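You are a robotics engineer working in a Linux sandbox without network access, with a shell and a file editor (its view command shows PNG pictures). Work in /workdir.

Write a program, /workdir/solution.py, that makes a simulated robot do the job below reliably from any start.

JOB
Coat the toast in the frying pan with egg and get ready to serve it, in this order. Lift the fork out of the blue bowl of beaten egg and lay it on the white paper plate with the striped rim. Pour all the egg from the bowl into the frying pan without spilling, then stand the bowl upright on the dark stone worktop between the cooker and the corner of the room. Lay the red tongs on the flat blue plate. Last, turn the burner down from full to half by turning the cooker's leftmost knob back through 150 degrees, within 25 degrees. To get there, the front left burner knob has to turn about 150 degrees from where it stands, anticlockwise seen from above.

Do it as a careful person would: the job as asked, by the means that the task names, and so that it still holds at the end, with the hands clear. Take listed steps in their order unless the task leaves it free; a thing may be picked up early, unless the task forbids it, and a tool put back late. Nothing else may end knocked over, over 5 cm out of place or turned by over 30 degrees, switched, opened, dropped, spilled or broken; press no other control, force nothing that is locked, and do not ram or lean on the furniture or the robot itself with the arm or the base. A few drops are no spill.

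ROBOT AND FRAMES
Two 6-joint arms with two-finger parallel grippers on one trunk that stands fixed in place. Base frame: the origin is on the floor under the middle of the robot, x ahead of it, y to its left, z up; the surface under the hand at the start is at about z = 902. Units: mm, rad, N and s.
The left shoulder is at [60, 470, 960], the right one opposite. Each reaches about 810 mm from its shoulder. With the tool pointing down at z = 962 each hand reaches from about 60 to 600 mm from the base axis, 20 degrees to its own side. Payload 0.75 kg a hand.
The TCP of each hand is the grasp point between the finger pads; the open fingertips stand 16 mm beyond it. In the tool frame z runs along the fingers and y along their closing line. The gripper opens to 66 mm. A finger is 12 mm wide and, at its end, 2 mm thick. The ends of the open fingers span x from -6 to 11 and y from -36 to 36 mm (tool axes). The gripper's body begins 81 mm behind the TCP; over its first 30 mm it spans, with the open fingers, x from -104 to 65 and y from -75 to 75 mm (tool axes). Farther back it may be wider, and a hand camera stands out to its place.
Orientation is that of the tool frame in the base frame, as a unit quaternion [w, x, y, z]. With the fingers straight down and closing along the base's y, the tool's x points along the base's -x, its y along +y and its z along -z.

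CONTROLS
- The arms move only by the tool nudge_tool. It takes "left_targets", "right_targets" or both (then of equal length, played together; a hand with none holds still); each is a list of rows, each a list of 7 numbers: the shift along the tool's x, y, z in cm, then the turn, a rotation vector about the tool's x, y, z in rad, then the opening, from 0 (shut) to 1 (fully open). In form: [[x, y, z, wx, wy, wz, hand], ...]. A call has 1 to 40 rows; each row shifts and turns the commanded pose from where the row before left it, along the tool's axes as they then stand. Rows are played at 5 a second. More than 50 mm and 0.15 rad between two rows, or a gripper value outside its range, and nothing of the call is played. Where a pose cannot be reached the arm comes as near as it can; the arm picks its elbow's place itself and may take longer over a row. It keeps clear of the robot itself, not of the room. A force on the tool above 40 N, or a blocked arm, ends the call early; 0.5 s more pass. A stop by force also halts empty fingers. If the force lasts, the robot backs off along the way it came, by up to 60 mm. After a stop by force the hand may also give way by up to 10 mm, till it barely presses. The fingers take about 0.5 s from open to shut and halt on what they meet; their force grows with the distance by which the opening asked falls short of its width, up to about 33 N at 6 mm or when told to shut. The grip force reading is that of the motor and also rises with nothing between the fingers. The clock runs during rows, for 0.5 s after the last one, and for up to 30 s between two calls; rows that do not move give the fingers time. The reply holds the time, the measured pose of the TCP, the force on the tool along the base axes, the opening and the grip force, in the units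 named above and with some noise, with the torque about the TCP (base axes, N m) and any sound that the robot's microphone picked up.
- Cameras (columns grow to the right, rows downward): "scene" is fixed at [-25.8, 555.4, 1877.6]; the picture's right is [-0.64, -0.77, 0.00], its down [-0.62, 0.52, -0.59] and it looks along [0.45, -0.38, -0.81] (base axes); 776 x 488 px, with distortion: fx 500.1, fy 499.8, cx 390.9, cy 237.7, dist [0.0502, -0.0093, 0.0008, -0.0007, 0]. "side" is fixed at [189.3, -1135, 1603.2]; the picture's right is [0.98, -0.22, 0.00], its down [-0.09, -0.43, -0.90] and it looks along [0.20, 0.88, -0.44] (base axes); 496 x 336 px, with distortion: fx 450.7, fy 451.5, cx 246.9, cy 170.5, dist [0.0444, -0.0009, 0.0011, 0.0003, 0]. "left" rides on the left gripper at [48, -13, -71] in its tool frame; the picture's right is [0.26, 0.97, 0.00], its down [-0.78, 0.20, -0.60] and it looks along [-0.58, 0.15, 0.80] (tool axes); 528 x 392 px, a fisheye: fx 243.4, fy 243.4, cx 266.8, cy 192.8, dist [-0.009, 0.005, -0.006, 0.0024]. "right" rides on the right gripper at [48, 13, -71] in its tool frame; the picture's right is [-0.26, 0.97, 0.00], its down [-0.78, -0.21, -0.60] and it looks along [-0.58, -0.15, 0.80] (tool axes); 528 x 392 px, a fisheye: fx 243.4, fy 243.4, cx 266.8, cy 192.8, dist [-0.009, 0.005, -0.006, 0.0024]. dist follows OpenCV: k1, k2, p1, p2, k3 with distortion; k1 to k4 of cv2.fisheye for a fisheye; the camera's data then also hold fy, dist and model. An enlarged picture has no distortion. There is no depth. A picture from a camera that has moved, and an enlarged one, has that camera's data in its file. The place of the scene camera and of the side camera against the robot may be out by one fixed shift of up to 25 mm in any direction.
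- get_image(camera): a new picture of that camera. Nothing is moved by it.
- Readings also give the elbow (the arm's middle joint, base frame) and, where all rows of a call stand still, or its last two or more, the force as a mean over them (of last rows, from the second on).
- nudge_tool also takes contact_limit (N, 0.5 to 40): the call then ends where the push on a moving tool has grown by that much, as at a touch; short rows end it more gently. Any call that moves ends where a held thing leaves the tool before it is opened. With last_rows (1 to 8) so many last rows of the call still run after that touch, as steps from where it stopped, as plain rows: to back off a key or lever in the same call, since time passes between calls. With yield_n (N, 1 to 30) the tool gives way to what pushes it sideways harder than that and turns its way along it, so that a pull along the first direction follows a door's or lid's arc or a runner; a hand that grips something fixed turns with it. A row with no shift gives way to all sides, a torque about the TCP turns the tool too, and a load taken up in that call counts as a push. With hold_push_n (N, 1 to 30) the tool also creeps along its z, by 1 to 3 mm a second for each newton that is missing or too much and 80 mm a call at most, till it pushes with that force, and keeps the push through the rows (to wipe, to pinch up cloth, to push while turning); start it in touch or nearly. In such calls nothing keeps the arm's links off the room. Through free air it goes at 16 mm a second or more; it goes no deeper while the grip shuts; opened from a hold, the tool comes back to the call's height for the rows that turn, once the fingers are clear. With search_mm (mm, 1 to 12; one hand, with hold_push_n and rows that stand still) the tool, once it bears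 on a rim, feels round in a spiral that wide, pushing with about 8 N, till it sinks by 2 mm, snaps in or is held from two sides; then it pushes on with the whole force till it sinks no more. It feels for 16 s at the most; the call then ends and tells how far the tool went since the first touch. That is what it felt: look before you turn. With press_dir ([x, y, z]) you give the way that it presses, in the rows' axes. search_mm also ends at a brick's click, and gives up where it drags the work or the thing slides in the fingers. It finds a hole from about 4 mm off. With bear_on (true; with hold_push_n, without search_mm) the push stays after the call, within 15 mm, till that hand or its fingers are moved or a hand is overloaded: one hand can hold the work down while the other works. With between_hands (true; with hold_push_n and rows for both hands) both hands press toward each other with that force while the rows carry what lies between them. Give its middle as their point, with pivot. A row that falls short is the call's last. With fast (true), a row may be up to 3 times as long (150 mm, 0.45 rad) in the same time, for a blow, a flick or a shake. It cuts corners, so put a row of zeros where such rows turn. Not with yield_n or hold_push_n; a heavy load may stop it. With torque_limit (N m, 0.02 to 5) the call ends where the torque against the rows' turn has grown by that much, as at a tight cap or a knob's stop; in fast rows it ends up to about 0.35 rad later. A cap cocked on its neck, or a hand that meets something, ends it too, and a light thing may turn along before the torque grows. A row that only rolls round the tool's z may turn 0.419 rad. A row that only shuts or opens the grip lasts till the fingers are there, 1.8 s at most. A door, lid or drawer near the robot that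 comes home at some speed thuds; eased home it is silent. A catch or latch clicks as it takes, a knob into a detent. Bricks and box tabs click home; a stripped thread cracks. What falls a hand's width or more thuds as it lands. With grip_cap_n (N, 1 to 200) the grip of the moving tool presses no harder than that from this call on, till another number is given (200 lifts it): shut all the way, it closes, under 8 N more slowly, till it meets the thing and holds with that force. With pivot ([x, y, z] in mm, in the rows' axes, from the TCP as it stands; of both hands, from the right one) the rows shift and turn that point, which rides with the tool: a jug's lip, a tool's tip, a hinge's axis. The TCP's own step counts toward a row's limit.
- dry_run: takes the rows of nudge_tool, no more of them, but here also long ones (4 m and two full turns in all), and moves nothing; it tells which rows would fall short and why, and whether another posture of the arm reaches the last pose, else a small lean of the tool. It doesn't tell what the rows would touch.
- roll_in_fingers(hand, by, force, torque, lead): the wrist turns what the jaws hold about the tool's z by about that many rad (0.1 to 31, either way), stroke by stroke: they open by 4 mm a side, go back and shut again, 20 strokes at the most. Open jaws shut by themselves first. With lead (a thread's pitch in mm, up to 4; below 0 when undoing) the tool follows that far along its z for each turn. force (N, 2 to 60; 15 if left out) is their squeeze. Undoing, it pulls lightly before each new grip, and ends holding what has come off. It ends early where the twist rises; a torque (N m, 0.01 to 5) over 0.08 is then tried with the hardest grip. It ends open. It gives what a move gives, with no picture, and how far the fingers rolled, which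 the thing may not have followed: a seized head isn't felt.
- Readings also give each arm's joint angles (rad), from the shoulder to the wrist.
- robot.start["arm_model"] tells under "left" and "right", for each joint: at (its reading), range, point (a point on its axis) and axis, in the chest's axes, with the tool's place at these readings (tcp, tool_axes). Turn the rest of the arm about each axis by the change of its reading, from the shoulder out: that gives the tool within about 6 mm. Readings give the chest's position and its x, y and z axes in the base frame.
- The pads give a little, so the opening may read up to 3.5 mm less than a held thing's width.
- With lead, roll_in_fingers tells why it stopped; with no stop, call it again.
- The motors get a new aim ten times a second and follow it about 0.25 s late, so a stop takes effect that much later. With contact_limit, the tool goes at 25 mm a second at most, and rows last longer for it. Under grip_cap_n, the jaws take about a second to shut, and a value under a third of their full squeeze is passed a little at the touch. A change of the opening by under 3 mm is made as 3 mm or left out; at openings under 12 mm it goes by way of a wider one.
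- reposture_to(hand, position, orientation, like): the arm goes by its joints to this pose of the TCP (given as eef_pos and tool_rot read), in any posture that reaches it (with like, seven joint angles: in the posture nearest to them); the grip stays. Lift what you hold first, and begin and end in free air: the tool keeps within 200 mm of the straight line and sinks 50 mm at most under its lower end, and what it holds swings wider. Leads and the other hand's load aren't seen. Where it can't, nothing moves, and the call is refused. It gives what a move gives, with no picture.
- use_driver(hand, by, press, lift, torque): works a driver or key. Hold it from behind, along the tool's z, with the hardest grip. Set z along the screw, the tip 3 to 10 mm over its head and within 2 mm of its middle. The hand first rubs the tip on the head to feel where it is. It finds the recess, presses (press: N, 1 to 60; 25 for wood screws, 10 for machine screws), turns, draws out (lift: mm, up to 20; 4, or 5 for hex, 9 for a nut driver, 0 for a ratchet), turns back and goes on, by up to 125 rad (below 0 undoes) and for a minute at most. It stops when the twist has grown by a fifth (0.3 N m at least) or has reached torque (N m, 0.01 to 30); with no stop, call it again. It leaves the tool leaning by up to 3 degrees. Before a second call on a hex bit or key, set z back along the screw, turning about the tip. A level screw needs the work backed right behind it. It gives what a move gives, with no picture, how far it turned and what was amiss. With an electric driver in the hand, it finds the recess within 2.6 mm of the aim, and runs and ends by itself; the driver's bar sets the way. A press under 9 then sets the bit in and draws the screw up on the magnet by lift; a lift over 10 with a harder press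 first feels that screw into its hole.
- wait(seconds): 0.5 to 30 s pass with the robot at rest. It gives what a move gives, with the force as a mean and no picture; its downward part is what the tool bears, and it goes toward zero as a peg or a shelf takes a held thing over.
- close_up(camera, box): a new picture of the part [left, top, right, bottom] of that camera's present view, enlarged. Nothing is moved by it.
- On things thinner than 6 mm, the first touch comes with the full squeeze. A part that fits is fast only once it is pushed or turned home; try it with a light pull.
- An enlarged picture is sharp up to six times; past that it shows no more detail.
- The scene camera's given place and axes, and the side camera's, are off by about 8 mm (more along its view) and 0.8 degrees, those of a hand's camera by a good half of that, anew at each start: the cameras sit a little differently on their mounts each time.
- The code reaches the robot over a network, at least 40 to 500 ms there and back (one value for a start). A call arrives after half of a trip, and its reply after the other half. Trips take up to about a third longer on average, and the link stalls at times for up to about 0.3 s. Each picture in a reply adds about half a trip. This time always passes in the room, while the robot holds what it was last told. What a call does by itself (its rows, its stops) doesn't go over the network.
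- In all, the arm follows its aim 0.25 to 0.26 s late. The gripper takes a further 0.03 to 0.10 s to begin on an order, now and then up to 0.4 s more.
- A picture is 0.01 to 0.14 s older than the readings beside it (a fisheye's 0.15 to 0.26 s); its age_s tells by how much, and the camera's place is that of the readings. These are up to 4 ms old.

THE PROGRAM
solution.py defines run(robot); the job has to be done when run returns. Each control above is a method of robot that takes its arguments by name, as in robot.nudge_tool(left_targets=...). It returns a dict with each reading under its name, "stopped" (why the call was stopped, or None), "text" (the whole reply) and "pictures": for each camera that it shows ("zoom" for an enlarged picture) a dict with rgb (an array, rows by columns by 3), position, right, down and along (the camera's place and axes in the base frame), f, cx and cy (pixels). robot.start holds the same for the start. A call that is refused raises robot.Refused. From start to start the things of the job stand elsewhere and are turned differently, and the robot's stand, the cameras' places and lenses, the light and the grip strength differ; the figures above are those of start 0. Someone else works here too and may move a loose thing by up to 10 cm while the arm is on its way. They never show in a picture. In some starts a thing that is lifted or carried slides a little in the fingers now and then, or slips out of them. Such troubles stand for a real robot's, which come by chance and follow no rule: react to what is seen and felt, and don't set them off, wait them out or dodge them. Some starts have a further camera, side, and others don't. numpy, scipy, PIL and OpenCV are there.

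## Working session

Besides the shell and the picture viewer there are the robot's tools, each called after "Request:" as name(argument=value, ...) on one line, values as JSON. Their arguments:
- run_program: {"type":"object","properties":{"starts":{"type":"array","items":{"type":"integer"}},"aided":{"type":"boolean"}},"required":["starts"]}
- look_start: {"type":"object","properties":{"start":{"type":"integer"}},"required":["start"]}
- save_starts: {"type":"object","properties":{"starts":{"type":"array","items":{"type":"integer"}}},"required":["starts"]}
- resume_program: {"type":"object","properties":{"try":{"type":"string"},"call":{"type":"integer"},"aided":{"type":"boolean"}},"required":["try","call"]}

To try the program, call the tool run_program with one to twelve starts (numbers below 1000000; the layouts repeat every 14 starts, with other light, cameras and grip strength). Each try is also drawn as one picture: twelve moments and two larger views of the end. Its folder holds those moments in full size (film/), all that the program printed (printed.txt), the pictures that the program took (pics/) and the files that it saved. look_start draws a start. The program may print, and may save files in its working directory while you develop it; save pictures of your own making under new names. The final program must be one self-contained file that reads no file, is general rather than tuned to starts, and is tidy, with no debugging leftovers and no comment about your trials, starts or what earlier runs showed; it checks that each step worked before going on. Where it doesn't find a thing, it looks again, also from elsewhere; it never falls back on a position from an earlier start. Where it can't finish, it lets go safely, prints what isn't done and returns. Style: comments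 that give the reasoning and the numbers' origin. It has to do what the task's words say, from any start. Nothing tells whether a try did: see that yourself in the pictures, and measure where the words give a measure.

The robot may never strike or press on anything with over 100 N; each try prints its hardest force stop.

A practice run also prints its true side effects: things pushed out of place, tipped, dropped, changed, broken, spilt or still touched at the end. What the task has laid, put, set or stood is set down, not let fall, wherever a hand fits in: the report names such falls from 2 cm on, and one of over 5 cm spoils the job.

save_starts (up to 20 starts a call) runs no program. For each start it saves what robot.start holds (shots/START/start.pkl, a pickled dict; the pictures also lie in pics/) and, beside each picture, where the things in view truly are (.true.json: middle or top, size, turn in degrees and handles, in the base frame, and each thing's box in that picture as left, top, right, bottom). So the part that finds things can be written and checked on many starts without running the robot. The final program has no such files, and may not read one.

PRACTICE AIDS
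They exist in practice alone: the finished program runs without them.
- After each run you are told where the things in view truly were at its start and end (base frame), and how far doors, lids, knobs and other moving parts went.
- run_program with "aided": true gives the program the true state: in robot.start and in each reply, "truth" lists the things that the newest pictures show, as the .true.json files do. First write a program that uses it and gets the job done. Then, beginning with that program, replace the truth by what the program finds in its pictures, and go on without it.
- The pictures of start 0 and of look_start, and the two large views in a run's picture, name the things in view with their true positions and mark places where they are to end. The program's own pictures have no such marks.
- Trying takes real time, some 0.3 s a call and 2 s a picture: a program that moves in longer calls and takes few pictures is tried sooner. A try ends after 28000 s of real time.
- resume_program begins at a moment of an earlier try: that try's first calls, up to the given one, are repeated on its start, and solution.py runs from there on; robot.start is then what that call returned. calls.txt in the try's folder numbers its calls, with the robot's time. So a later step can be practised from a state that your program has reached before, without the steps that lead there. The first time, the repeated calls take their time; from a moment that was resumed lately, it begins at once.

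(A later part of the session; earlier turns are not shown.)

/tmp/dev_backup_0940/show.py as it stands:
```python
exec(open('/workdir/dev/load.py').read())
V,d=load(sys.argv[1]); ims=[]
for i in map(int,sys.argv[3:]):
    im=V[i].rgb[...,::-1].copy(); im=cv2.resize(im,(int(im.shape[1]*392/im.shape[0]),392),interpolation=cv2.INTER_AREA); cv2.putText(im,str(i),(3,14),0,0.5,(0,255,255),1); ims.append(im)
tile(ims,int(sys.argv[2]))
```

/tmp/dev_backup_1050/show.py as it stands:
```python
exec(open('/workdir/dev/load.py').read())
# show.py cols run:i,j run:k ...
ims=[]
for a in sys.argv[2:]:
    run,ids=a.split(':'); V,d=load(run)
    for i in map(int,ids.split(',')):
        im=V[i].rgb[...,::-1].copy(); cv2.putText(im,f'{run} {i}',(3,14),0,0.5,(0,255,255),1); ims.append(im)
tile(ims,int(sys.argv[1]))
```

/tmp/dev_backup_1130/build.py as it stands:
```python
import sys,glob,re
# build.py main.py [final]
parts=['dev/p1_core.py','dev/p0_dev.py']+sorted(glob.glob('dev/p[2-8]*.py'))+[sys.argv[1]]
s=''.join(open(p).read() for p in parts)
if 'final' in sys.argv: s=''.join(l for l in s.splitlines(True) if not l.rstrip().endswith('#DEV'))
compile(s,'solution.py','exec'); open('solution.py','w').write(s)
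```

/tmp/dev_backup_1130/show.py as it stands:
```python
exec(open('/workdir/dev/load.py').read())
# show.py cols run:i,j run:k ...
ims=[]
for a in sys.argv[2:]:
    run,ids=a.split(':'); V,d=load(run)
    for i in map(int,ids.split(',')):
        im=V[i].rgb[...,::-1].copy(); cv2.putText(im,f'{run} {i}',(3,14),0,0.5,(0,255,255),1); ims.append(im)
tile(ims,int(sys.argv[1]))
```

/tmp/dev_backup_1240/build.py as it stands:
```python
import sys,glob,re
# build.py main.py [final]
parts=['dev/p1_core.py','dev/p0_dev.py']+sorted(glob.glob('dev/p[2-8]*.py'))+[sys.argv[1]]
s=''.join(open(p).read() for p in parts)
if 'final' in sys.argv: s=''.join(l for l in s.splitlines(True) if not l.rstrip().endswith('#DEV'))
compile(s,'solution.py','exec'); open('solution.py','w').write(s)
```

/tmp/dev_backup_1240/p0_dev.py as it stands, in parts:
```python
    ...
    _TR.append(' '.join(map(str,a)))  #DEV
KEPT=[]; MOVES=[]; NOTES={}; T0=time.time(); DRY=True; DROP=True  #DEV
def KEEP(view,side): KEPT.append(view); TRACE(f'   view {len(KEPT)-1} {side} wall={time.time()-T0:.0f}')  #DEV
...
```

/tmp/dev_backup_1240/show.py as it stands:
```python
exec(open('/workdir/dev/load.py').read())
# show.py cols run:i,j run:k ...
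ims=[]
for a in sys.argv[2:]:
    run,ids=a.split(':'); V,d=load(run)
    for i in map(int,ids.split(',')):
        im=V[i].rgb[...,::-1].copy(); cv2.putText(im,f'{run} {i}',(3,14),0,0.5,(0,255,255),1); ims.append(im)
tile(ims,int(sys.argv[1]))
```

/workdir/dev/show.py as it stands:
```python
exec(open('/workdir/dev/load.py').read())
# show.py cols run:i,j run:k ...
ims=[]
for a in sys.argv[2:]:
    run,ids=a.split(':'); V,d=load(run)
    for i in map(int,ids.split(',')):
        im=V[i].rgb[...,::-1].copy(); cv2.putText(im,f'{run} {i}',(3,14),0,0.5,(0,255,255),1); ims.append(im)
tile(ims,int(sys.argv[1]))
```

Request:
run_program(starts=[16,20,21,24,25,26,27,29], aided=true)

```text
start 16: the program ran to its end; ended at 217 s after 112 calls; force stops 0; side effects: fork was dropped, not set down; salad fork was let fall 10 cm into its place; picture: runs/016_start16/film.png
truly, at the start (base frame, mm): salad fork middle [514.0, 267.0, 930.0], turned -6.0 degrees; paper plate middle [459.0, 484.0, 923.0], turned -175.0 degrees; plastic bowl middle [515.0, 266.0, 943.0], turned -16.0 degrees; frying pan middle [466.0, 25.0, 955.0], turned 155.0 degrees; corner worktop top [650.0, 410.0, 914.0], turned -90.0 degrees; tongs middle [415.0, -285.0, 929.0], turned -90.0 degrees; side plate middle [581.0, -330.0, 924.0], turned -9.0 degrees; front left burner knob middle [300.0, 52.0, 901.0], turned to 300.0 degrees (shut 0.0, open 300.0); rear right burner knob middle [300.0, -443.0, 901.0], turned to 0.0 degrees (shut 0.0, open 300.0); front right burner knob middle [300.0, -532.0, 901.0], turned to 0.0 degrees (shut 0.0, open 300.0); oven dial middle [289.0, -335.0, 899.0], turned to 0.0 degrees (shut 0.0, open 280.0); rear left burner knob middle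 [300.0, -37.0, 901.0], turned to 0.0 degrees (shut 0.0, open 300.0); buttered toast middle [539.0, -8.0, 926.0]
truly, at the end (base frame, mm): salad fork middle [465.0, 430.0, 930.0], turned -84.0 degrees; paper plate middle [459.0, 485.0, 923.0], turned -175.0 degrees; plastic bowl middle [515.0, 266.0, 943.0], turned -16.0 degrees; frying pan middle [466.0, 25.0, 955.0], turned 155.0 degrees; corner worktop top [650.0, 410.0, 914.0], turned -90.0 degrees; tongs middle [415.0, -285.0, 929.0], turned -90.0 degrees; side plate middle [581.0, -330.0, 924.0], turned -9.0 degrees; front left burner knob middle [300.0, 52.0, 901.0], turned to 300.0 degrees (shut 0.0, open 300.0); oven dial middle [289.0, -335.0, 899.0], turned to 0.0 degrees (shut 0.0, open 280.0); rear right burner knob middle [300.0, -443.0, 901.0], turned to 0.0 degrees (shut 0.0, open 300.0); front right burner knob middle [300.0, -532.0, 901.0], turned to 0.0 degrees (shut 0.0, open 300.0); butter pat middle [482.0, 501.0, 921.0]; coffee maker lid middle [314.0, 744.0, 1143.0], turned to -0.0 degrees (shut 0.0, open 95.0); steel carafe middle [326.0, 734.0, 980.0], turned -32.0 degrees; rear left burner knob middle [300.0, -37.0, 901.0], turned to 0.0 degrees (shut 0.0, open 300.0); coffee maker middle [306.0, 785.0, 1026.0], turned 10.0 degrees
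truly, parts that move: front left burner knob turns from 0 (shut) to 300 (open) degrees: 300 at the start, 300 to 300 on the way, 300 at the end; rear right burner knob turns from 0 (shut) to 300 (open) degrees: 0 at the start, 0 to 0 on the way, 0 at the end; front right burner knob turns from 0 (shut) to 300 (open) degrees: 0 at the start, 0 to 0 on the way, 0 at the end; oven dial turns from 0 (shut) to 280 (open) degrees: 0 at the start, 0 to 0 on the way, 0 at the end; rear left burner knob turns from 0 (shut) to 300 (open) degrees: 0 at the start, 0 to 0 on the way, 0 at the end; coffee maker lid turns from 0 (shut) to 95 (open) degrees: -0 at the start, -0 to -0 on the way, -0 at the end; coffee maker switch slides from 0 (shut) to 16 (open) mm: 0 at the start, 0 to 0 on the way, 0 at the end; right browning dial turns from 0 (shut) to 250 (open) degrees: 100 at the start, 100 to 100 on the way, 100 at the end
Stopped while laying the fork on the paper plate: the fork won't stay on the plate.
Not done: laying the fork on the paper plate; pouring the egg into the pan; standing the bowl on the worktop; laying the tongs on the blue plate; turning the burner down

start 20: the program ran to its end; ended at 370 s after 128 calls; force stops 0; side effects: fork was dropped, not set down; salad fork was let fall 9 cm into its place; picture: runs/016_start20/film.png
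truly, at the start (base frame, mm): salad fork middle [514.0, 267.0, 930.0], turned -6.0 degrees; paper plate middle [549.0, 593.0, 923.0], turned 30.0 degrees; plastic bowl middle [515.0, 266.0, 943.0], turned -16.0 degrees; frying pan middle [466.0, 25.0, 955.0], turned 155.0 degrees; corner worktop top [650.0, 410.0, 914.0], turned -90.0 degrees; tongs middle [415.0, -285.0, 929.0], turned -90.0 degrees; side plate middle [570.0, -270.0, 924.0], turned -90.0 degrees; front left burner knob middle [300.0, 52.0, 901.0], turned to 300.0 degrees (shut 0.0, open 300.0); rear right burner knob middle [300.0, -443.0, 901.0], turned to 0.0 degrees (shut 0.0, open 300.0); front right burner knob middle [300.0, -532.0, 901.0], turned to 0.0 degrees (shut 0.0, open 300.0); oven dial middle [289.0, -335.0, 899.0], turned to 0.0 degrees (shut 0.0, open 280.0); rear left burner knob middle [300.0, -37.0, 901.0], turned to 0.0 degrees (shut 0.0, open 300.0)
truly, at the end (base frame, mm): salad fork middle [512.0, 238.0, 928.0], turned -14.0 degrees; paper plate middle [549.0, 593.0, 923.0], turned 30.0 degrees; plastic bowl middle [515.0, 266.0, 943.0], turned -16.0 degrees; frying pan middle [466.0, 25.0, 955.0], turned 155.0 degrees; corner worktop top [650.0, 410.0, 914.0], turned -90.0 degrees; tongs middle [415.0, -285.0, 929.0], turned -90.0 degrees; side plate middle [570.0, -270.0, 924.0], turned -90.0 degrees; front left burner knob middle [300.0, 52.0, 901.0], turned to 300.0 degrees (shut 0.0, open 300.0); oven dial middle [289.0, -335.0, 899.0], turned to 0.0 degrees (shut 0.0, open 280.0); rear right burner knob middle [300.0, -443.0, 901.0], turned to 0.0 degrees (shut 0.0, open 300.0); front right burner knob middle [300.0, -532.0, 901.0], turned to 0.0 degrees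 (shut 0.0, open 300.0); coffee maker lid middle [314.0, 744.0, 1143.0], turned to -0.0 degrees (shut 0.0, open 95.0); butter pat middle [535.0, 564.0, 921.0]; steel carafe middle [326.0, 734.0, 980.0], turned -32.0 degrees; rear left burner knob middle [300.0, -37.0, 901.0], turned to 0.0 degrees (shut 0.0, open 300.0); coffee maker middle [306.0, 785.0, 1026.0], turned 10.0 degrees
truly, parts that move: front left burner knob turns from 0 (shut) to 300 (open) degrees: 300 at the start, 300 to 300 on the way, 300 at the end; rear right burner knob turns from 0 (shut) to 300 (open) degrees: 0 at the start, 0 to 0 on the way, 0 at the end; front right burner knob turns from 0 (shut) to 300 (open) degrees: 0 at the start, 0 to 0 on the way, 0 at the end; oven dial turns from 0 (shut) to 280 (open) degrees: 0 at the start, 0 to 0 on the way, 0 at the end; rear left burner knob turns from 0 (shut) to 300 (open) degrees: 0 at the start, 0 to 0 on the way, 0 at the end; coffee maker lid turns from 0 (shut) to 95 (open) degrees: -0 at the start, -0 to -0 on the way, -0 at the end; coffee maker switch slides from 0 (shut) to 16 (open) mm: 0 at the start, 0 to 0 on the way, 0 at the end; right browning dial turns from 0 (shut) to 250 (open) degrees: 100 at the start, 100 to 100 on the way, 100 at the end
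Stopped while laying the fork on the paper plate: the fork won't stay on the plate.
Not done: laying the fork on the paper plate; pouring the egg into the pan; standing the bowl on the worktop; laying the tongs on the blue plate; turning the burner down

start 21: the program ran to its end; ended at 261 s after 104 calls; force stops 0; side effects: none; picture: runs/016_start21/film.png
truly, at the start (base frame, mm): salad fork middle [564.0, 267.0, 930.0], turned -6.0 degrees; paper plate middle [525.0, 502.0, 923.0], turned -70.0 degrees; plastic bowl middle [565.0, 266.0, 943.0], turned -16.0 degrees; frying pan middle [516.0, 25.0, 955.0], turned 155.0 degrees; corner worktop top [700.0, 410.0, 914.0], turned -90.0 degrees; tongs middle [465.0, -285.0, 929.0], turned -90.0 degrees; side plate middle [629.0, -314.0, 924.0], turned -103.0 degrees; front left burner knob middle [350.0, 52.0, 901.0], turned to 300.0 degrees (shut 0.0, open 300.0); rear right burner knob middle [350.0, -443.0, 901.0], turned to 0.0 degrees (shut 0.0, open 300.0); front right burner knob middle [350.0, -532.0, 901.0], turned to 0.0 degrees (shut 0.0, open 300.0); oven dial middle [339.0, -335.0, 899.0], turned to 0.0 degrees (shut 0.0, open 280.0); rear left burner knob middle [350.0, -37.0, 901.0], turned to 0.0 degrees (shut 0.0, open 300.0); buttered toast middle [589.0, -8.0, 926.0]
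truly, at the end (base frame, mm): salad fork middle [542.0, 289.0, 956.0], turned 7.0 degrees; paper plate middle [525.0, 502.0, 923.0], turned -70.0 degrees; plastic bowl middle [565.0, 266.0, 943.0], turned -16.0 degrees; frying pan middle [516.0, 25.0, 955.0], turned 155.0 degrees; corner worktop top [700.0, 410.0, 914.0], turned -90.0 degrees; tongs middle [465.0, -285.0, 929.0], turned -90.0 degrees; side plate middle [629.0, -314.0, 924.0], turned -103.0 degrees; front left burner knob middle [350.0, 52.0, 901.0], turned to 300.0 degrees (shut 0.0, open 300.0); oven dial middle [339.0, -335.0, 899.0], turned to 0.0 degrees (shut 0.0, open 280.0); rear right burner knob middle [350.0, -443.0, 901.0], turned to 0.0 degrees (shut 0.0, open 300.0); front right burner knob middle [350.0, -532.0, 901.0], turned to 0.0 degrees (shut 0.0, open 300.0); coffee maker switch middle [366.0, 688.0, 1126.0], slid to 0.0 (shut 0.0, open 16.0); butter pat middle [498.0, 521.0, 921.0]; coffee maker lid middle [364.0, 744.0, 1143.0], turned to -0.0 degrees (shut 0.0, open 95.0); steel carafe middle [376.0, 734.0, 980.0], turned -32.0 degrees; rear left burner knob middle [350.0, -37.0, 901.0], turned to 0.0 degrees (shut 0.0, open 300.0)
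truly, parts that move: front left burner knob turns from 0 (shut) to 300 (open) degrees: 300 at the start, 300 to 300 on the way, 300 at the end; rear right burner knob turns from 0 (shut) to 300 (open) degrees: 0 at the start, 0 to 0 on the way, 0 at the end; front right burner knob turns from 0 (shut) to 300 (open) degrees: 0 at the start, 0 to 0 on the way, 0 at the end; oven dial turns from 0 (shut) to 280 (open) degrees: 0 at the start, 0 to 0 on the way, 0 at the end; rear left burner knob turns from 0 (shut) to 300 (open) degrees: 0 at the start, 0 to 0 on the way, 0 at the end; pan cabinet drawer slides from 0 (shut) to 392 (open) mm: 0 at the start, 0 to 0 on the way, 0 at the end; coffee maker switch slides from 0 (shut) to 16 (open) mm: 0 at the start, 0 to 0 on the way, 0 at the end; coffee maker lid turns from 0 (shut) to 95 (open) degrees: -0 at the start, -0 to -0 on the way, -0 at the end
Stopped while laying the fork on the paper plate: the fork won't stay on the plate.
Not done: laying the fork on the paper plate; pouring the egg into the pan; standing the bowl on the worktop; laying the tongs on the blue plate; turning the burner down

start 24: the program ran to its end; ended at 222 s after 138 calls; force stops 0; side effects: none; picture: runs/016_start24/film.png
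truly, at the start (base frame, mm): salad fork middle [514.0, 267.0, 930.0], turned -6.0 degrees; paper plate middle [480.0, 516.0, 923.0], turned 158.0 degrees; plastic bowl middle [515.0, 266.0, 943.0], turned -16.0 degrees; frying pan middle [466.0, 25.0, 955.0], turned 155.0 degrees; corner worktop top [650.0, 410.0, 914.0], turned -90.0 degrees; tongs middle [415.0, -285.0, 929.0], turned -90.0 degrees; side plate middle [554.0, -302.0, 924.0], turned 93.0 degrees; front left burner knob middle [300.0, 52.0, 901.0], turned to 300.0 degrees (shut 0.0, open 300.0); rear right burner knob middle [300.0, -443.0, 901.0], turned to 0.0 degrees (shut 0.0, open 300.0); front right burner knob middle [300.0, -532.0, 901.0], turned to 0.0 degrees (shut 0.0, open 300.0); oven dial middle [289.0, -335.0, 899.0], turned to 0.0 degrees (shut 0.0, open 280.0); rear left burner knob middle [300.0, -37.0, 901.0], turned to 0.0 degrees (shut 0.0, open 300.0); buttered toast middle [539.0, -8.0, 926.0]
truly, at the end (base frame, mm): salad fork middle [498.0, 325.0, 960.0], turned -26.0 degrees; paper plate middle [480.0, 516.0, 923.0], turned 158.0 degrees; plastic bowl middle [515.0, 267.0, 943.0], turned -16.0 degrees; frying pan middle [466.0, 25.0, 955.0], turned 155.0 degrees; corner worktop top [650.0, 410.0, 914.0], turned -90.0 degrees; tongs middle [415.0, -285.0, 929.0], turned -90.0 degrees; side plate middle [554.0, -302.0, 924.0], turned 93.0 degrees; front left burner knob middle [300.0, 52.0, 901.0], turned to 300.0 degrees (shut 0.0, open 300.0); oven dial middle [289.0, -335.0, 899.0], turned to 0.0 degrees (shut 0.0, open 280.0); rear right burner knob middle [300.0, -443.0, 901.0], turned to 0.0 degrees (shut 0.0, open 300.0); front right burner knob middle [300.0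, -532.0, 901.0], turned to 0.0 degrees (shut 0.0, open 300.0); coffee maker switch middle [316.0, 688.0, 1126.0], slid to 0.0 (shut 0.0, open 16.0); butter pat middle [512.0, 523.0, 921.0]; coffee maker lid middle [314.0, 744.0, 1143.0], turned to -0.0 degrees (shut 0.0, open 95.0); steel carafe middle [326.0, 734.0, 980.0], turned -32.0 degrees; rear left burner knob middle [300.0, -37.0, 901.0], turned to 0.0 degrees (shut 0.0, open 300.0)
truly, parts that move: front left burner knob turns from 0 (shut) to 300 (open) degrees: 300 at the start, 300 to 300 on the way, 300 at the end; rear right burner knob turns from 0 (shut) to 300 (open) degrees: 0 at the start, 0 to 0 on the way, 0 at the end; front right burner knob turns from 0 (shut) to 300 (open) degrees: 0 at the start, 0 to 0 on the way, 0 at the end; oven dial turns from 0 (shut) to 280 (open) degrees: 0 at the start, 0 to 0 on the way, 0 at the end; rear left burner knob turns from 0 (shut) to 300 (open) degrees: 0 at the start, 0 to 0 on the way, 0 at the end; pan cabinet drawer slides from 0 (shut) to 392 (open) mm: 0 at the start, 0 to 0 on the way, 0 at the end; coffee maker switch slides from 0 (shut) to 16 (open) mm: 0 at the start, 0 to 0 on the way, 0 at the end; coffee maker lid turns from 0 (shut) to 95 (open) degrees: -0 at the start, -0 to -0 on the way, -0 at the end
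Stopped while laying the fork on the paper plate: the fork won't stay on the plate.
Not done: laying the fork on the paper plate; pouring the egg into the pan; standing the bowl on the worktop; laying the tongs on the blue plate; turning the burner down

start 25: the program ran to its end; ended at 269 s after 118 calls; force stops 0; side effects: none; picture: runs/016_start25/film.png
truly, at the start (base frame, mm): salad fork middle [514.0, 317.0, 930.0], turned -6.0 degrees; paper plate middle [586.0, 622.0, 923.0], turned 5.0 degrees; plastic bowl middle [515.0, 316.0, 943.0], turned -16.0 degrees; frying pan middle [466.0, 75.0, 955.0], turned 155.0 degrees; corner worktop top [650.0, 460.0, 914.0], turned -90.0 degrees; tongs middle [415.0, -235.0, 929.0], turned -90.0 degrees; side plate middle [583.0, -255.0, 924.0], turned 176.0 degrees; front left burner knob middle [300.0, 102.0, 901.0], turned to 300.0 degrees (shut 0.0, open 300.0); front right burner knob middle [300.0, -482.0, 901.0], turned to 0.0 degrees (shut 0.0, open 300.0); rear right burner knob middle [300.0, -393.0, 901.0], turned to 0.0 degrees (shut 0.0, open 300.0); oven dial middle [289.0, -285.0, 899.0], turned to 0.0 degrees (shut 0.0, open 280.0); rear left burner knob middle [300.0, 13.0, 901.0], turned to 0.0 degrees (shut 0.0, open 300.0); buttered toast middle [539.0, 42.0, 926.0]; dinner plate middle [565.0, -720.0, 926.0], turned -90.0 degrees
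truly, at the end (base frame, mm): salad fork middle [574.0, 625.0, 936.0], turned -16.0 degrees; paper plate middle [586.0, 622.0, 923.0], turned 5.0 degrees; plastic bowl middle [515.0, 316.0, 943.0], turned -16.0 degrees; frying pan middle [466.0, 75.0, 955.0], turned 155.0 degrees; corner worktop top [650.0, 460.0, 914.0], turned -90.0 degrees; tongs middle [602.0, -263.0, 946.0], turned -123.0 degrees; side plate middle [593.0, -252.0, 924.0], turned -179.0 degrees; front left burner knob middle [300.0, 102.0, 901.0], turned to 300.0 degrees (shut 0.0, open 300.0); butter pat middle [561.0, 601.0, 921.0]; right toaster lever middle [651.0, 824.0, 1010.0], slid to -0.0 (shut 0.0, open 52.0); rear right burner knob middle [300.0, -393.0, 901.0], turned to 0.0 degrees (shut 0.0, open 300.0); empty slotted block middle [790.0, 700.0, 1011.0], turned -82.0 degrees; left browning dial middle [565.0, 882.0, 957.0], turned to 100.0 degrees (shut 0.0, open 250.0); oven dial middle [289.0, -285.0, 899.0], turned to 0.0 degrees (shut 0.0, open 280.0); coffee maker switch middle [316.0, 738.0, 1126.0], slid to 0.0 (shut 0.0, open 16.0); front right burner knob middle [300.0, -482.0, 901.0], turned to 0.0 degrees (shut 0.0, open 300.0)
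truly, parts that move: front left burner knob turns from 0 (shut) to 300 (open) degrees: 300 at the start, 300 to 300 on the way, 300 at the end; front right burner knob turns from 0 (shut) to 300 (open) degrees: 0 at the start, 0 to 0 on the way, 0 at the end; rear right burner knob turns from 0 (shut) to 300 (open) degrees: 0 at the start, 0 to 0 on the way, 0 at the end; oven dial turns from 0 (shut) to 280 (open) degrees: 0 at the start, 0 to 0 on the way, 0 at the end; rear left burner knob turns from 0 (shut) to 300 (open) degrees: 0 at the start, 0 to 0 on the way, 0 at the end; pan cabinet drawer slides from 0 (shut) to 392 (open) mm: 0 at the start, 0 to 0 on the way, 0 at the end; coffee maker switch slides from 0 (shut) to 16 (open) mm: 0 at the start, 0 to 0 on the way, 0 at the end; coffee maker lid turns from 0 (shut) to 95 (open) degrees: -0 at the start, -0 to -0 on the way, -0 at the end

start 26: the program ran to its end; ended at 379 s after 135 calls; force stops 0; side effects: fork was dropped, not set down; salad fork was let fall 7 cm into its place; picture: runs/016_start26/film.png
truly, at the start (base frame, mm): salad fork middle [564.0, 317.0, 930.0], turned -6.0 degrees; paper plate middle [625.0, 598.0, 923.0], turned 61.0 degrees; plastic bowl middle [565.0, 316.0, 943.0], turned -16.0 degrees; frying pan middle [516.0, 75.0, 955.0], turned 155.0 degrees; corner worktop top [700.0, 460.0, 914.0], turned -90.0 degrees; tongs middle [465.0, -235.0, 929.0], turned -90.0 degrees; side plate middle [614.0, -281.0, 924.0], turned -179.0 degrees; front left burner knob middle [350.0, 102.0, 901.0], turned to 300.0 degrees (shut 0.0, open 300.0); front right burner knob middle [350.0, -482.0, 901.0], turned to 0.0 degrees (shut 0.0, open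 300.0); rear right burner knob middle [350.0, -393.0, 901.0], turned to 0.0 degrees (shut 0.0, open 300.0); oven dial middle [339.0, -285.0, 899.0], turned to 0.0 degrees (shut 0.0, open 280.0); rear left burner knob middle [350.0, 13.0, 901.0], turned to 0.0 degrees (shut 0.0, open 300.0)
truly, at the end (base frame, mm): salad fork middle [603.0, 375.0, 956.0], turned -13.0 degrees; paper plate middle [625.0, 598.0, 923.0], turned 61.0 degrees; plastic bowl middle [551.0, 322.0, 943.0], turned -23.0 degrees; frying pan middle [516.0, 75.0, 955.0], turned 155.0 degrees; corner worktop top [700.0, 460.0, 914.0], turned -90.0 degrees; tongs middle [465.0, -235.0, 929.0], turned -90.0 degrees; side plate middle [614.0, -281.0, 924.0], turned -179.0 degrees; front left burner knob middle [350.0, 102.0, 901.0], turned to 300.0 degrees (shut 0.0, open 300.0); rear right burner knob middle [350.0, -393.0, 901.0], turned to 0.0 degrees (shut 0.0, open 300.0); front right burner knob middle [350.0, -482.0, 901.0], turned to 0.0 degrees (shut 0.0, open 300.0); oven dial middle [339.0, -285.0, 899.0], turned to 0.0 degrees (shut 0.0, open 280.0); coffee maker lid middle [364.0, 794.0, 1143.0], turned to -0.0 degrees (shut 0.0, open 95.0); butter pat middle [629.0, 566.0, 921.0]; rear left burner knob middle [350.0, 13.0, 901.0], turned to 0.0 degrees (shut 0.0, open 300.0)
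truly, parts that move: front left burner knob turns from 0 (shut) to 300 (open) degrees: 300 at the start, 300 to 300 on the way, 300 at the end; front right burner knob turns from 0 (shut) to 300 (open) degrees: 0 at the start, 0 to 0 on the way, 0 at the end; rear right burner knob turns from 0 (shut) to 300 (open) degrees: 0 at the start, 0 to 0 on the way, 0 at the end; oven dial turns from 0 (shut) to 280 (open) degrees: 0 at the start, 0 to 0 on the way, 0 at the end; rear left burner knob turns from 0 (shut) to 300 (open) degrees: 0 at the start, 0 to 0 on the way, 0 at the end; coffee maker lid turns from 0 (shut) to 95 (open) degrees: -0 at the start, -0 to -0 on the way, -0 at the end; coffee maker switch slides from 0 (shut) to 16 (open) mm: 0 at the start, 0 to 0 on the way, 0 at the end; right browning dial turns from 0 (shut) to 250 (open) degrees: 100 at the start, 100 to 100 on the way, 100 at the end
Stopped while laying the fork on the paper plate: the fork won't stay on the plate.
Not done: laying the fork on the paper plate; pouring the egg into the pan; standing the bowl on the worktop; laying the tongs on the blue plate; turning the burner down

start 27: the program ran to its end; ended at 364 s after 150 calls; force stops 0; side effects: fork was dropped, not set down; salad fork was let fall 7 cm into its place; picture: runs/016_start27/film.png
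truly, at the start (base frame, mm): salad fork middle [564.0, 267.0, 930.0], turned -6.0 degrees; paper plate middle [614.0, 600.0, 923.0], turned -176.0 degrees; plastic bowl middle [565.0, 266.0, 943.0], turned -16.0 degrees; frying pan middle [516.0, 25.0, 955.0], turned 155.0 degrees; corner worktop top [700.0, 410.0, 914.0], turned -90.0 degrees; tongs middle [465.0, -285.0, 929.0], turned -90.0 degrees; side plate middle [642.0, -341.0, 924.0], turned 88.0 degrees; front left burner knob middle [350.0, 52.0, 901.0], turned to 300.0 degrees (shut 0.0, open 300.0); rear right burner knob middle [350.0, -443.0, 901.0], turned to 0.0 degrees (shut 0.0, open 300.0); front right burner knob middle [350.0, -532.0, 901.0], turned to 0.0 degrees (shut 0.0, open 300.0); oven dial middle [339.0, -335.0, 899.0], turned to 0.0 degrees (shut 0.0, open 280.0); rear left burner knob middle [350.0, -37.0, 901.0], turned to 0.0 degrees (shut 0.0, open 300.0)
truly, at the end (base frame, mm): salad fork middle [625.0, 426.0, 924.0], turned -7.0 degrees; paper plate middle [615.0, 599.0, 923.0], turned -176.0 degrees; plastic bowl middle [565.0, 266.0, 943.0], turned -16.0 degrees; frying pan middle [516.0, 25.0, 955.0], turned 155.0 degrees; corner worktop top [700.0, 410.0, 914.0], turned -90.0 degrees; tongs middle [465.0, -285.0, 929.0], turned -90.0 degrees; side plate middle [642.0, -341.0, 924.0], turned 88.0 degrees; front left burner knob middle [350.0, 52.0, 901.0], turned to 300.0 degrees (shut 0.0, open 300.0); oven dial middle [339.0, -335.0, 899.0], turned to 0.0 degrees (shut 0.0, open 280.0); rear right burner knob middle [350.0, -443.0, 901.0], turned to 0.0 degrees (shut 0.0, open 300.0); front right burner knob middle [350.0, -532.0, 901.0], turned to 0.0 degrees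 (shut 0.0, open 300.0); coffee maker switch middle [366.0, 688.0, 1126.0], slid to 0.0 (shut 0.0, open 16.0); coffee maker lid middle [364.0, 744.0, 1143.0], turned to -0.0 degrees (shut 0.0, open 95.0); steel carafe middle [376.0, 734.0, 980.0], turned -32.0 degrees; rear left burner knob middle [350.0, -37.0, 901.0], turned to 0.0 degrees (shut 0.0, open 300.0); coffee maker middle [356.0, 785.0, 1026.0], turned 10.0 degrees
truly, parts that move: front left burner knob turns from 0 (shut) to 300 (open) degrees: 300 at the start, 300 to 300 on the way, 300 at the end; rear right burner knob turns from 0 (shut) to 300 (open) degrees: 0 at the start, 0 to 0 on the way, 0 at the end; front right burner knob turns from 0 (shut) to 300 (open) degrees: 0 at the start, 0 to 0 on the way, 0 at the end; oven dial turns from 0 (shut) to 280 (open) degrees: 0 at the start, 0 to 0 on the way, 0 at the end; rear left burner knob turns from 0 (shut) to 300 (open) degrees: 0 at the start, 0 to 0 on the way, 0 at the end; coffee maker switch slides from 0 (shut) to 16 (open) mm: 0 at the start, 0 to 0 on the way, 0 at the end; coffee maker lid turns from 0 (shut) to 95 (open) degrees: -0 at the start, -0 to -0 on the way, -0 at the end; pan cabinet drawer slides from 0 (shut) to 392 (open) mm: 0 at the start, 0 to 0 on the way, 0 at the end
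Stopped while laying the fork on the paper plate: the fork is not to be seen.
Not done: laying the fork on the paper plate; pouring the egg into the pan; standing the bowl on the worktop; laying the tongs on the blue plate; turning the burner down

start 29: the program ran to its end; ended at 465 s after 154 calls; force stops 0; side effects: fork was dropped, not set down; salad fork was let fall 9 cm into its place; picture: runs/016_start29/film.png
truly, at the start (base frame, mm): salad fork middle [514.0, 267.0, 930.0], turned -6.0 degrees; paper plate middle [555.0, 573.0, 923.0], turned 144.0 degrees; plastic bowl middle [515.0, 266.0, 943.0], turned -16.0 degrees; frying pan middle [466.0, 25.0, 955.0], turned 155.0 degrees; corner worktop top [650.0, 410.0, 914.0], turned -90.0 degrees; tongs middle [415.0, -285.0, 929.0], turned -90.0 degrees; side plate middle [570.0, -270.0, 924.0], turned -90.0 degrees; front left burner knob middle [300.0, 52.0, 901.0], turned to 300.0 degrees (shut 0.0, open 300.0); rear right burner knob middle [300.0, -443.0, 901.0], turned to 0.0 degrees (shut 0.0, open 300.0); front right burner knob middle [300.0, -532.0, 901.0], turned to 0.0 degrees (shut 0.0, open 300.0); oven dial middle [289.0, -335.0, 899.0], turned to 0.0 degrees (shut 0.0, open 280.0); rear left burner knob middle [300.0, -37.0, 901.0], turned to 0.0 degrees (shut 0.0, open 300.0)
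truly, at the end (base frame, mm): salad fork middle [510.0, 240.0, 927.0], turned -4.0 degrees; paper plate middle [555.0, 573.0, 923.0], turned 144.0 degrees; plastic bowl middle [515.0, 266.0, 943.0], turned -16.0 degrees; frying pan middle [466.0, 25.0, 955.0], turned 155.0 degrees; corner worktop top [650.0, 410.0, 914.0], turned -90.0 degrees; tongs middle [415.0, -285.0, 929.0], turned -90.0 degrees; side plate middle [570.0, -270.0, 924.0], turned -90.0 degrees; front left burner knob middle [300.0, 52.0, 901.0], turned to 300.0 degrees (shut 0.0, open 300.0); oven dial middle [289.0, -335.0, 899.0], turned to 0.0 degrees (shut 0.0, open 280.0); rear right burner knob middle [300.0, -443.0, 901.0], turned to 0.0 degrees (shut 0.0, open 300.0); front right burner knob middle [300.0, -532.0, 901.0], turned to 0.0 degrees (shut 0.0, open 300.0); coffee maker switch middle [316.0, 688.0, 1126.0], slid to 0.0 (shut 0.0, open 16.0); coffee maker lid middle [314.0, 744.0, 1143.0], turned to -0.0 degrees (shut 0.0, open 95.0); steel carafe middle [326.0, 734.0, 980.0], turned -32.0 degrees; butter pat middle [588.0, 573.0, 921.0]; rear left burner knob middle [300.0, -37.0, 901.0], turned to 0.0 degrees (shut 0.0, open 300.0)
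truly, parts that move: front left burner knob turns from 0 (shut) to 300 (open) degrees: 300 at the start, 300 to 300 on the way, 300 at the end; rear right burner knob turns from 0 (shut) to 300 (open) degrees: 0 at the start, 0 to 0 on the way, 0 at the end; front right burner knob turns from 0 (shut) to 300 (open) degrees: 0 at the start, 0 to 0 on the way, 0 at the end; oven dial turns from 0 (shut) to 280 (open) degrees: 0 at the start, 0 to 0 on the way, 0 at the end; rear left burner knob turns from 0 (shut) to 300 (open) degrees: 0 at the start, 0 to 0 on the way, 0 at the end; pan cabinet drawer slides from 0 (shut) to 392 (open) mm: 0 at the start, 0 to 0 on the way, 0 at the end; coffee maker switch slides from 0 (shut) to 16 (open) mm: 0 at the start, 0 to 0 on the way, 0 at the end; coffee maker lid turns from 0 (shut) to 95 (open) degrees: -0 at the start, -0 to -0 on the way, -0 at the end
Stopped while laying the fork on the paper plate: the fork won't stay on the plate.
Not done: laying the fork on the paper plate; pouring the egg into the pan; standing the bowl on the worktop; laying the tongs on the blue plate; turning the burner down
```

```bash
cd /workdir; cat > dev/story.sh <<'E'
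# story.sh run from-pattern lines
awk "/$2/{f=1} f" runs/$1/trace.txt | grep -E '^  >|view|stopped' | sed 's/array//g; s/  */ /g; s/np.float32//g' | awk '/^ view/{v=$2; next} {print "v" v, $0}' | cut -c1-${4:-150} | head -${3:-14}
E
for s in 16 20 21 24 26 27 29; do echo "=== $s"; sh dev/story.sh 016_start$s '> lay' 13; done
```

```text
=== 16
v  > lay 8.567 -29.999
v  > DROP 0.628 [ 470.3 404. 1033.1]
v  > slipped [470. 404.3 937.8]
v27  > fork (([468.2, 513.2, 932.8]), score=0.479, yaw=4.537) [(0.8, ([513.2, 267. , 937.8]), 355), (0.8, ([512.2, 267. , 937.8]), 355), (0.48, ([468.
v28  > fork (([464.3, 518. , 932.8]), score=0.532, yaw=4.625) [(0.8, ([512.2, 267. , 937.8]), 355), (0.48, ([468.2, 513.2, 932.8]), 260), (0.53, ([464
v28  > grip [0. 0. 5.]
v29  > in place (([468.3, 515. , 932.8]), score=0.364, yaw=4.607)
v30  > in place (([473.3, 514. , 932.8]), score=0.300, yaw=4.502)
v30  > TAKE FAILED
v31  > fork (([464.3, 521.2, 932.8]), score=0.543, yaw=4.607) [(0.36, ([468.3, 515. , 932.8]), 264), (0.3, ([473.3, 514. , 932.8]), 258), (0.54, ([464
v31  > grip [0. 0. 5.]
v32  > in place (([468.3, 515.2, 932.8]), score=0.354, yaw=4.607)
v33  > in place (([472.3, 511.2, 932.8]), score=0.366, yaw=4.502)
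=== 20
v  > lay 0.646 0.0
v  > DROP 0.1 [ 518.6 295. 1023. ]
v  > slipped [518.3 295.2 939.6]
v27  > fork None [(0.22, ([524.8, 239.1, 939.6]), 229), (0.32, ([525.8, 257.1, 939.6]), 62), (0.31, ([521.8, 240.1, 939.6]), 238)]
v28  > fork None [(0.3, ([542. , 300.7, 939.6]), 95), (0.3, ([546. , 287.7, 939.6]), 281), (0.4, ([539. , 252.7, 939.6]), 93)]
v29  > fork (([550.3, 145.2, 927.6]), score=0.483, yaw=3.124) [(0.26, ([475.7, 249.1, 939.6]), 164), (0.38, ([522.7, 282.1, 939.6]), 269), (0.48, ([55
v30  > fork (([542.3, 141.2, 927.6]), score=0.387, yaw=3.124) [(0.39, ([524.7, 218.1, 939.6]), 273), (0.28, ([525.7, 218.1, 939.6]), 96), (0.39, ([542
v30  > grip [ 2. -0. 4.6]
v31  > in place None
v32  > fork None [(0.25, ([517.5, 256.1, 939.6]), 90), (0.36, ([518.5, 218.1, 939.6]), 273), (0.27, ([510.5, 277.1, 939.6]), 281)]
v33  > fork None [(0.29, ([474.7, 266.8, 939.6]), 274), (0.35, ([485.7, 290.8, 939.6]), 83), (0.35, ([474.7, 264.8, 939.6]), 275)]
v34  > fork (([488.3, 223.2, 927.6]), score=0.389, yaw=4.572) [(0.39, ([537.8, 221. , 939.6]), 192), (0.27, ([539.8, 222. , 939.6]), 8), (0.39, ([488.
v35  > fork (([494.3, 373.2, 927.6]), score=0.605, yaw=1.134) [(0.39, ([535.5, 220.9, 939.6]), 193), (0.35, ([510.5, 242.9, 939.6]), 88), (0.61, ([494
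=== 21
v  > lay 3.849 29.999
v  > DROP 0.201 [ 554.2 311.9 1026.4]
v  > slipped [554. 312.1 937.4]
v27  > fork (([546.6, 292.2, 937.4]), score=0.768, yaw=3.246) [(0.72, ([564.3, 266.8, 937.4]), 354), (0.71, ([563.3, 266.8, 937.4]), 354), (0.77, ([54
v27  > grip [ 1. -0. 4.9]
v28  > in place (([520.6, 297.2, 937.4]), score=0.810, yaw=3.176)
v29  > fork (([543.6, 295.2, 937.4]), score=0.785, yaw=3.211) [(0.77, ([546.6, 292.2, 937.4]), 186), (0.81, ([520.6, 297.2, 937.4]), 182), (0.79, ([54
v29  > grip [ 1. -0. 4.9]
v30  > in place (([520.6, 297.2, 937.4]), score=0.808, yaw=3.176)
v31  > in place (([528.6, 297.2, 937.4]), score=0.808, yaw=3.176)
v31  > TAKE FAILED
v32  > fork (([548. , 288.3, 937.4]), score=0.762, yaw=3.281) [(0.81, ([520.6, 297.2, 937.4]), 182), (0.81, ([528.6, 297.2, 937.4]), 182), (0.76, ([54
v32  > grip [ 1. -0. 4.9]
=== 24
v  > lay 15.133 0.0
v  > DROP 0.256 [ 495.8 328.4 1026.2]
v  > slipped [495.7 328.4 935.3]
v27  > fork (([517.8, 308. , 935.3]), score=0.890, yaw=5.707) [(0.81, ([508. , 267. , 935.3]), 353), (0.64, ([507.8, 314. , 935.3]), 144), (0.89, ([51
v27  > grip [0. 0. 5.]
v28  > in place (([517.8, 307. , 935.3]), score=0.827, yaw=5.672)
v29  > in place (([523.8, 305. , 935.3]), score=0.863, yaw=5.672)
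v29  > TAKE FAILED
v30  > fork (([518.4, 309.2, 935.3]), score=0.784, yaw=5.707) [(0.86, ([523.8, 305. , 935.3]), 325), (0.51, ([508.4, 314.2, 935.3]), 140), (0.78, ([51
v30  > grip [0. 0. 5.]
v31  > in place (([518.4, 308.2, 935.3]), score=0.818, yaw=5.689)
v32  > in place (([525.4, 306.2, 935.3]), score=0.853, yaw=5.707)
v32  > TAKE FAILED
=== 26
v  > lay 3.861 29.999
v  > DROP 0.213 [ 572. 375.6 1032. ]
v  > slipped [571.8 376. 936.9]
v27  > fork None [(0.3, ([540.1, 357.9, 936.9]), 32), (0.42, ([556.1, 363.9, 936.9]), 198), (0.38, ([531.1, 350.9, 936.9]), 34)]
v28  > fork (([546.3, 360.8, 936.9]), score=0.545, yaw=3.612) [(0.38, ([531.1, 350.9, 936.9]), 34), (0.34, ([539.3, 356.8, 936.9]), 37), (0.55, ([546.
v28  > grip [ 2. -0. 4.6]
v29  > in place (([574.3, 370.8, 936.9]), score=0.628, yaw=3.420)
v30  > in place (([574.3, 369.8, 936.9]), score=0.628, yaw=3.420)
v30  > TAKE FAILED
v31  > fork None [(0.3, ([565. , 347.6, 936.9]), 89), (0.3, ([574. , 336.6, 936.9]), 284), (0.36, ([565. , 345.6, 936.9]), 88)]
v32  > fork None [(0.25, ([552.2, 370.6, 936.9]), 24), (0.31, ([543.2, 369.6, 936.9]), 196), (0.32, ([536.2, 367.6, 936.9]), 22)]
v33  > fork (([576.3, 392.8, 924.9]), score=0.592, yaw=1.727) [(0.23, ([574. , 363.5, 936.9]), 298), (0.37, ([528. , 278.5, 936.9]), 74), (0.59, ([576
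v34  > fork (([574.3, 392.8, 924.9]), score=0.528, yaw=1.658) [(0.22, ([594.5, 342. , 936.9]), 202), (0.29, ([577.5, 354. , 936.9]), 108), (0.53, ([57
=== 27
v  > lay 20.622 45.0
v  > DROP 0.694 [ 590.9 489.1 1007.5]
v  > slipped [590.5 489.1 938.3]
v27  > fork None [(0.75, ([564.1, 266.3, 938.3]), 354), (0.77, ([564.1, 268.3, 938.3]), 354), (0.01, ([595.9, 634.2, 933.3]), 264)]
v28  > fork None [(0.77, ([564.1, 268.3, 938.3]), 354), (0.01, ([595.9, 634.2, 933.3]), 264), (0.09, ([584.3, 626.5, 933.3]), 327)]
v29  > fork (([558.5, 543.1, 926.3]), score=0.392, yaw=5.009) [(0.09, ([584.3, 626.5, 933.3]), 327), (0.11, ([620.6, 570.4, 933.3]), 91), (0.39, ([558
v30  > fork (([558.5, 543.1, 926.3]), score=0.387, yaw=5.026) [(0.39, ([558.5, 543.1, 926.3]), 287), (0.11, ([644.8, 574.9, 933.3]), 127), (0.39, ([55
v30  > grip [-2. 0. 4.6]
v31  > in place None
v32  > fork None [(0.39, ([558.5, 543.1, 926.3]), 288), (0.19, ([588.5, 543.1, 926.3]), 299), (0.1, ([644.8, 575.1, 933.3]), 127)]
v33  > fork None [(0.19, ([588.5, 543.1, 926.3]), 299), (0.1, ([644.8, 575.1, 933.3]), 127), (0.09, ([602.5, 637.9, 933.3]), 295)]
v34  > fork (([570.5, 503.1, 926.3]), score=0.357, yaw=4.799) [(0.09, ([602.5, 637.9, 933.3]), 295), (0.11, ([630.6, 572.4, 933.3]), 104), (0.36, ([57
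v35  > fork (([510.5, 355.1, 926.3]), score=0.373, yaw=0.488) [(0.36, ([570.5, 503.1, 926.3]), 275), (0.02, ([651.9, 609.1, 933.3]), 217), (0.37, ([51
=== 29
v  > lay 16.640 -14.999
v  > DROP 0.100 [ 519. 300.5 1025.4]
v  > slipped [518.2 301.1 937. ]
v27  > fork None [(0.3, ([524.9, 242.1, 937. ]), 213), (0.29, ([521.9, 283.1, 937. ]), 269), (0.34, ([526.9, 253.1, 937. ]), 225)]
v28  > fork None [(0.28, ([533.4, 255.1, 937. ]), 111), (0.3, ([529.4, 287.1, 937. ]), 281), (0.36, ([520.4, 254.1, 937. ]), 88)]
v29  > fork (([528.4, 232.9, 937. ]), score=0.504, yaw=3.089) [(0.36, ([520.4, 254.1, 937. ]), 88), (0.56, ([525.4, 226.9, 937. ]), 14), (0.5, ([528.4
v30  > fork (([546.4, 334.9, 925. ]), score=0.413, yaw=1.588) [(0.43, ([519.8, 223.6, 937. ]), 195), (0.34, ([518.8, 258.6, 937. ]), 88), (0.41, ([546
v31  > fork (([544.4, 336.9, 925. ]), score=0.447, yaw=1.553) [(0.32, ([491.1, 241.2, 937. ]), 347), (0.35, ([542.1, 223.2, 937. ]), 129), (0.45, ([54
v31  > grip [ 1. -0. 4.9]
v32  > in place None
v33  > fork None [(0.4, ([518.1, 224.6, 937. ]), 98), (0.39, ([485.1, 246.6, 937. ]), 354), (0.42, ([533.1, 219.6, 937. ]), 117)]
v34  > fork None [(0.22, ([528.9, 226. , 937. ]), 16), (0.36, ([519.9, 225. , 937. ]), 193), (0.3, ([536.9, 274. , 937. ]), 89)]
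v35  > fork (([523.5, 242.8, 937. ]), score=0.583, yaw=6.108) [(0.54, ([533.5, 245.8, 937. ]), 342), (0.48, ([525.5, 238.8, 937. ]), 169), (0.58, ([52
```

```bash
cd /workdir; python3 dev/show.py 3 016_start16:27,28,29 016_start20:27,28,29 016_start21:27,28,29 016_start24:27,28,29
```

```text
(no output)
```

View /tmp/m.png

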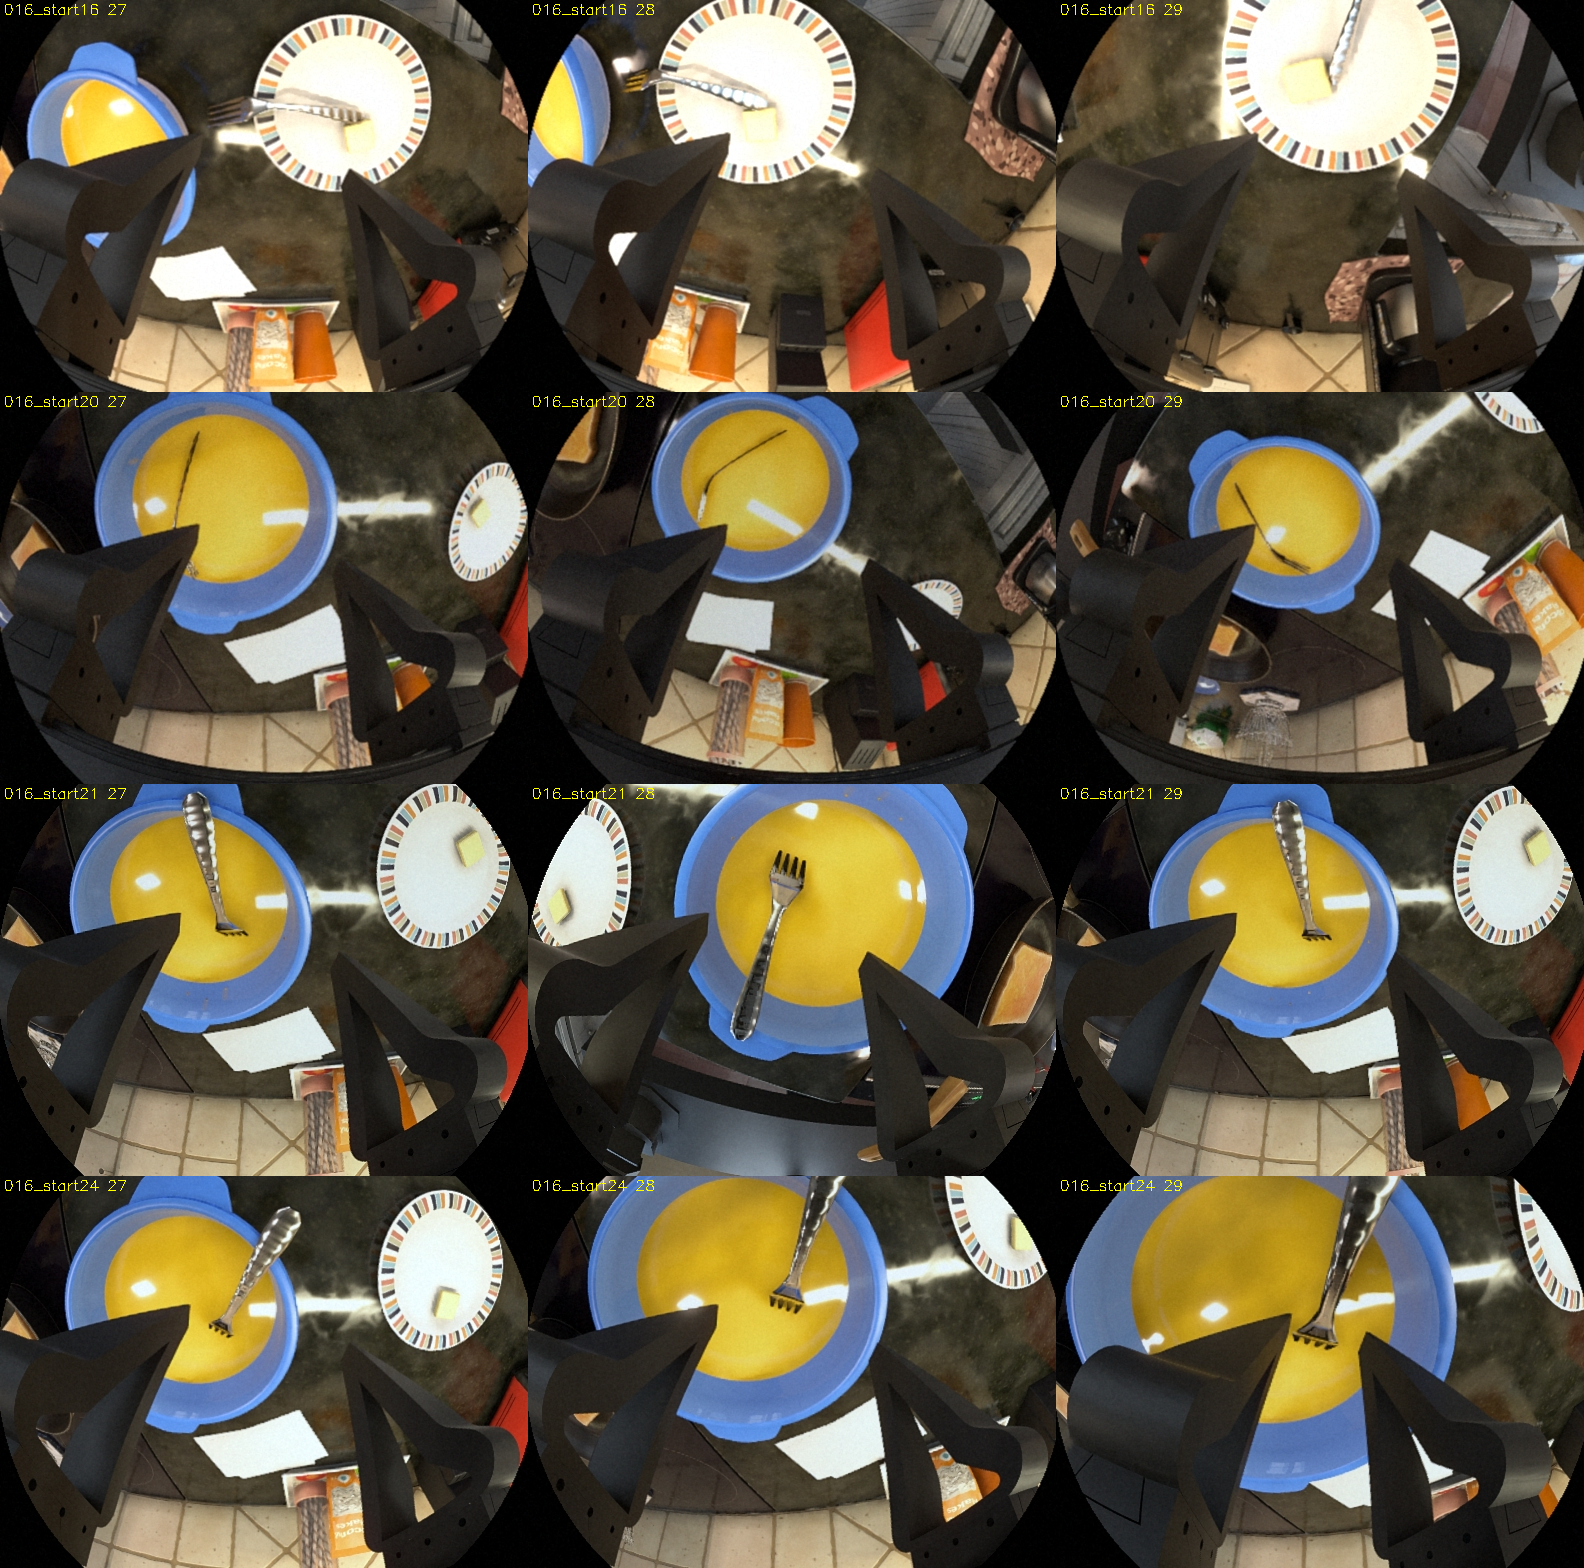

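```bash
cd /workdir; sed -i 's/DRY=True; DROP=True/DRY=False; DROP=False/' dev/p0_dev.py; python3 dev/build.py dev/main.py; grep -n "DRY=" solution.py
```

```text
399:KEPT=[]; MOVES=[]; NOTES={}; T0=time.time(); DRY=False; DROP=False  #DEV
```

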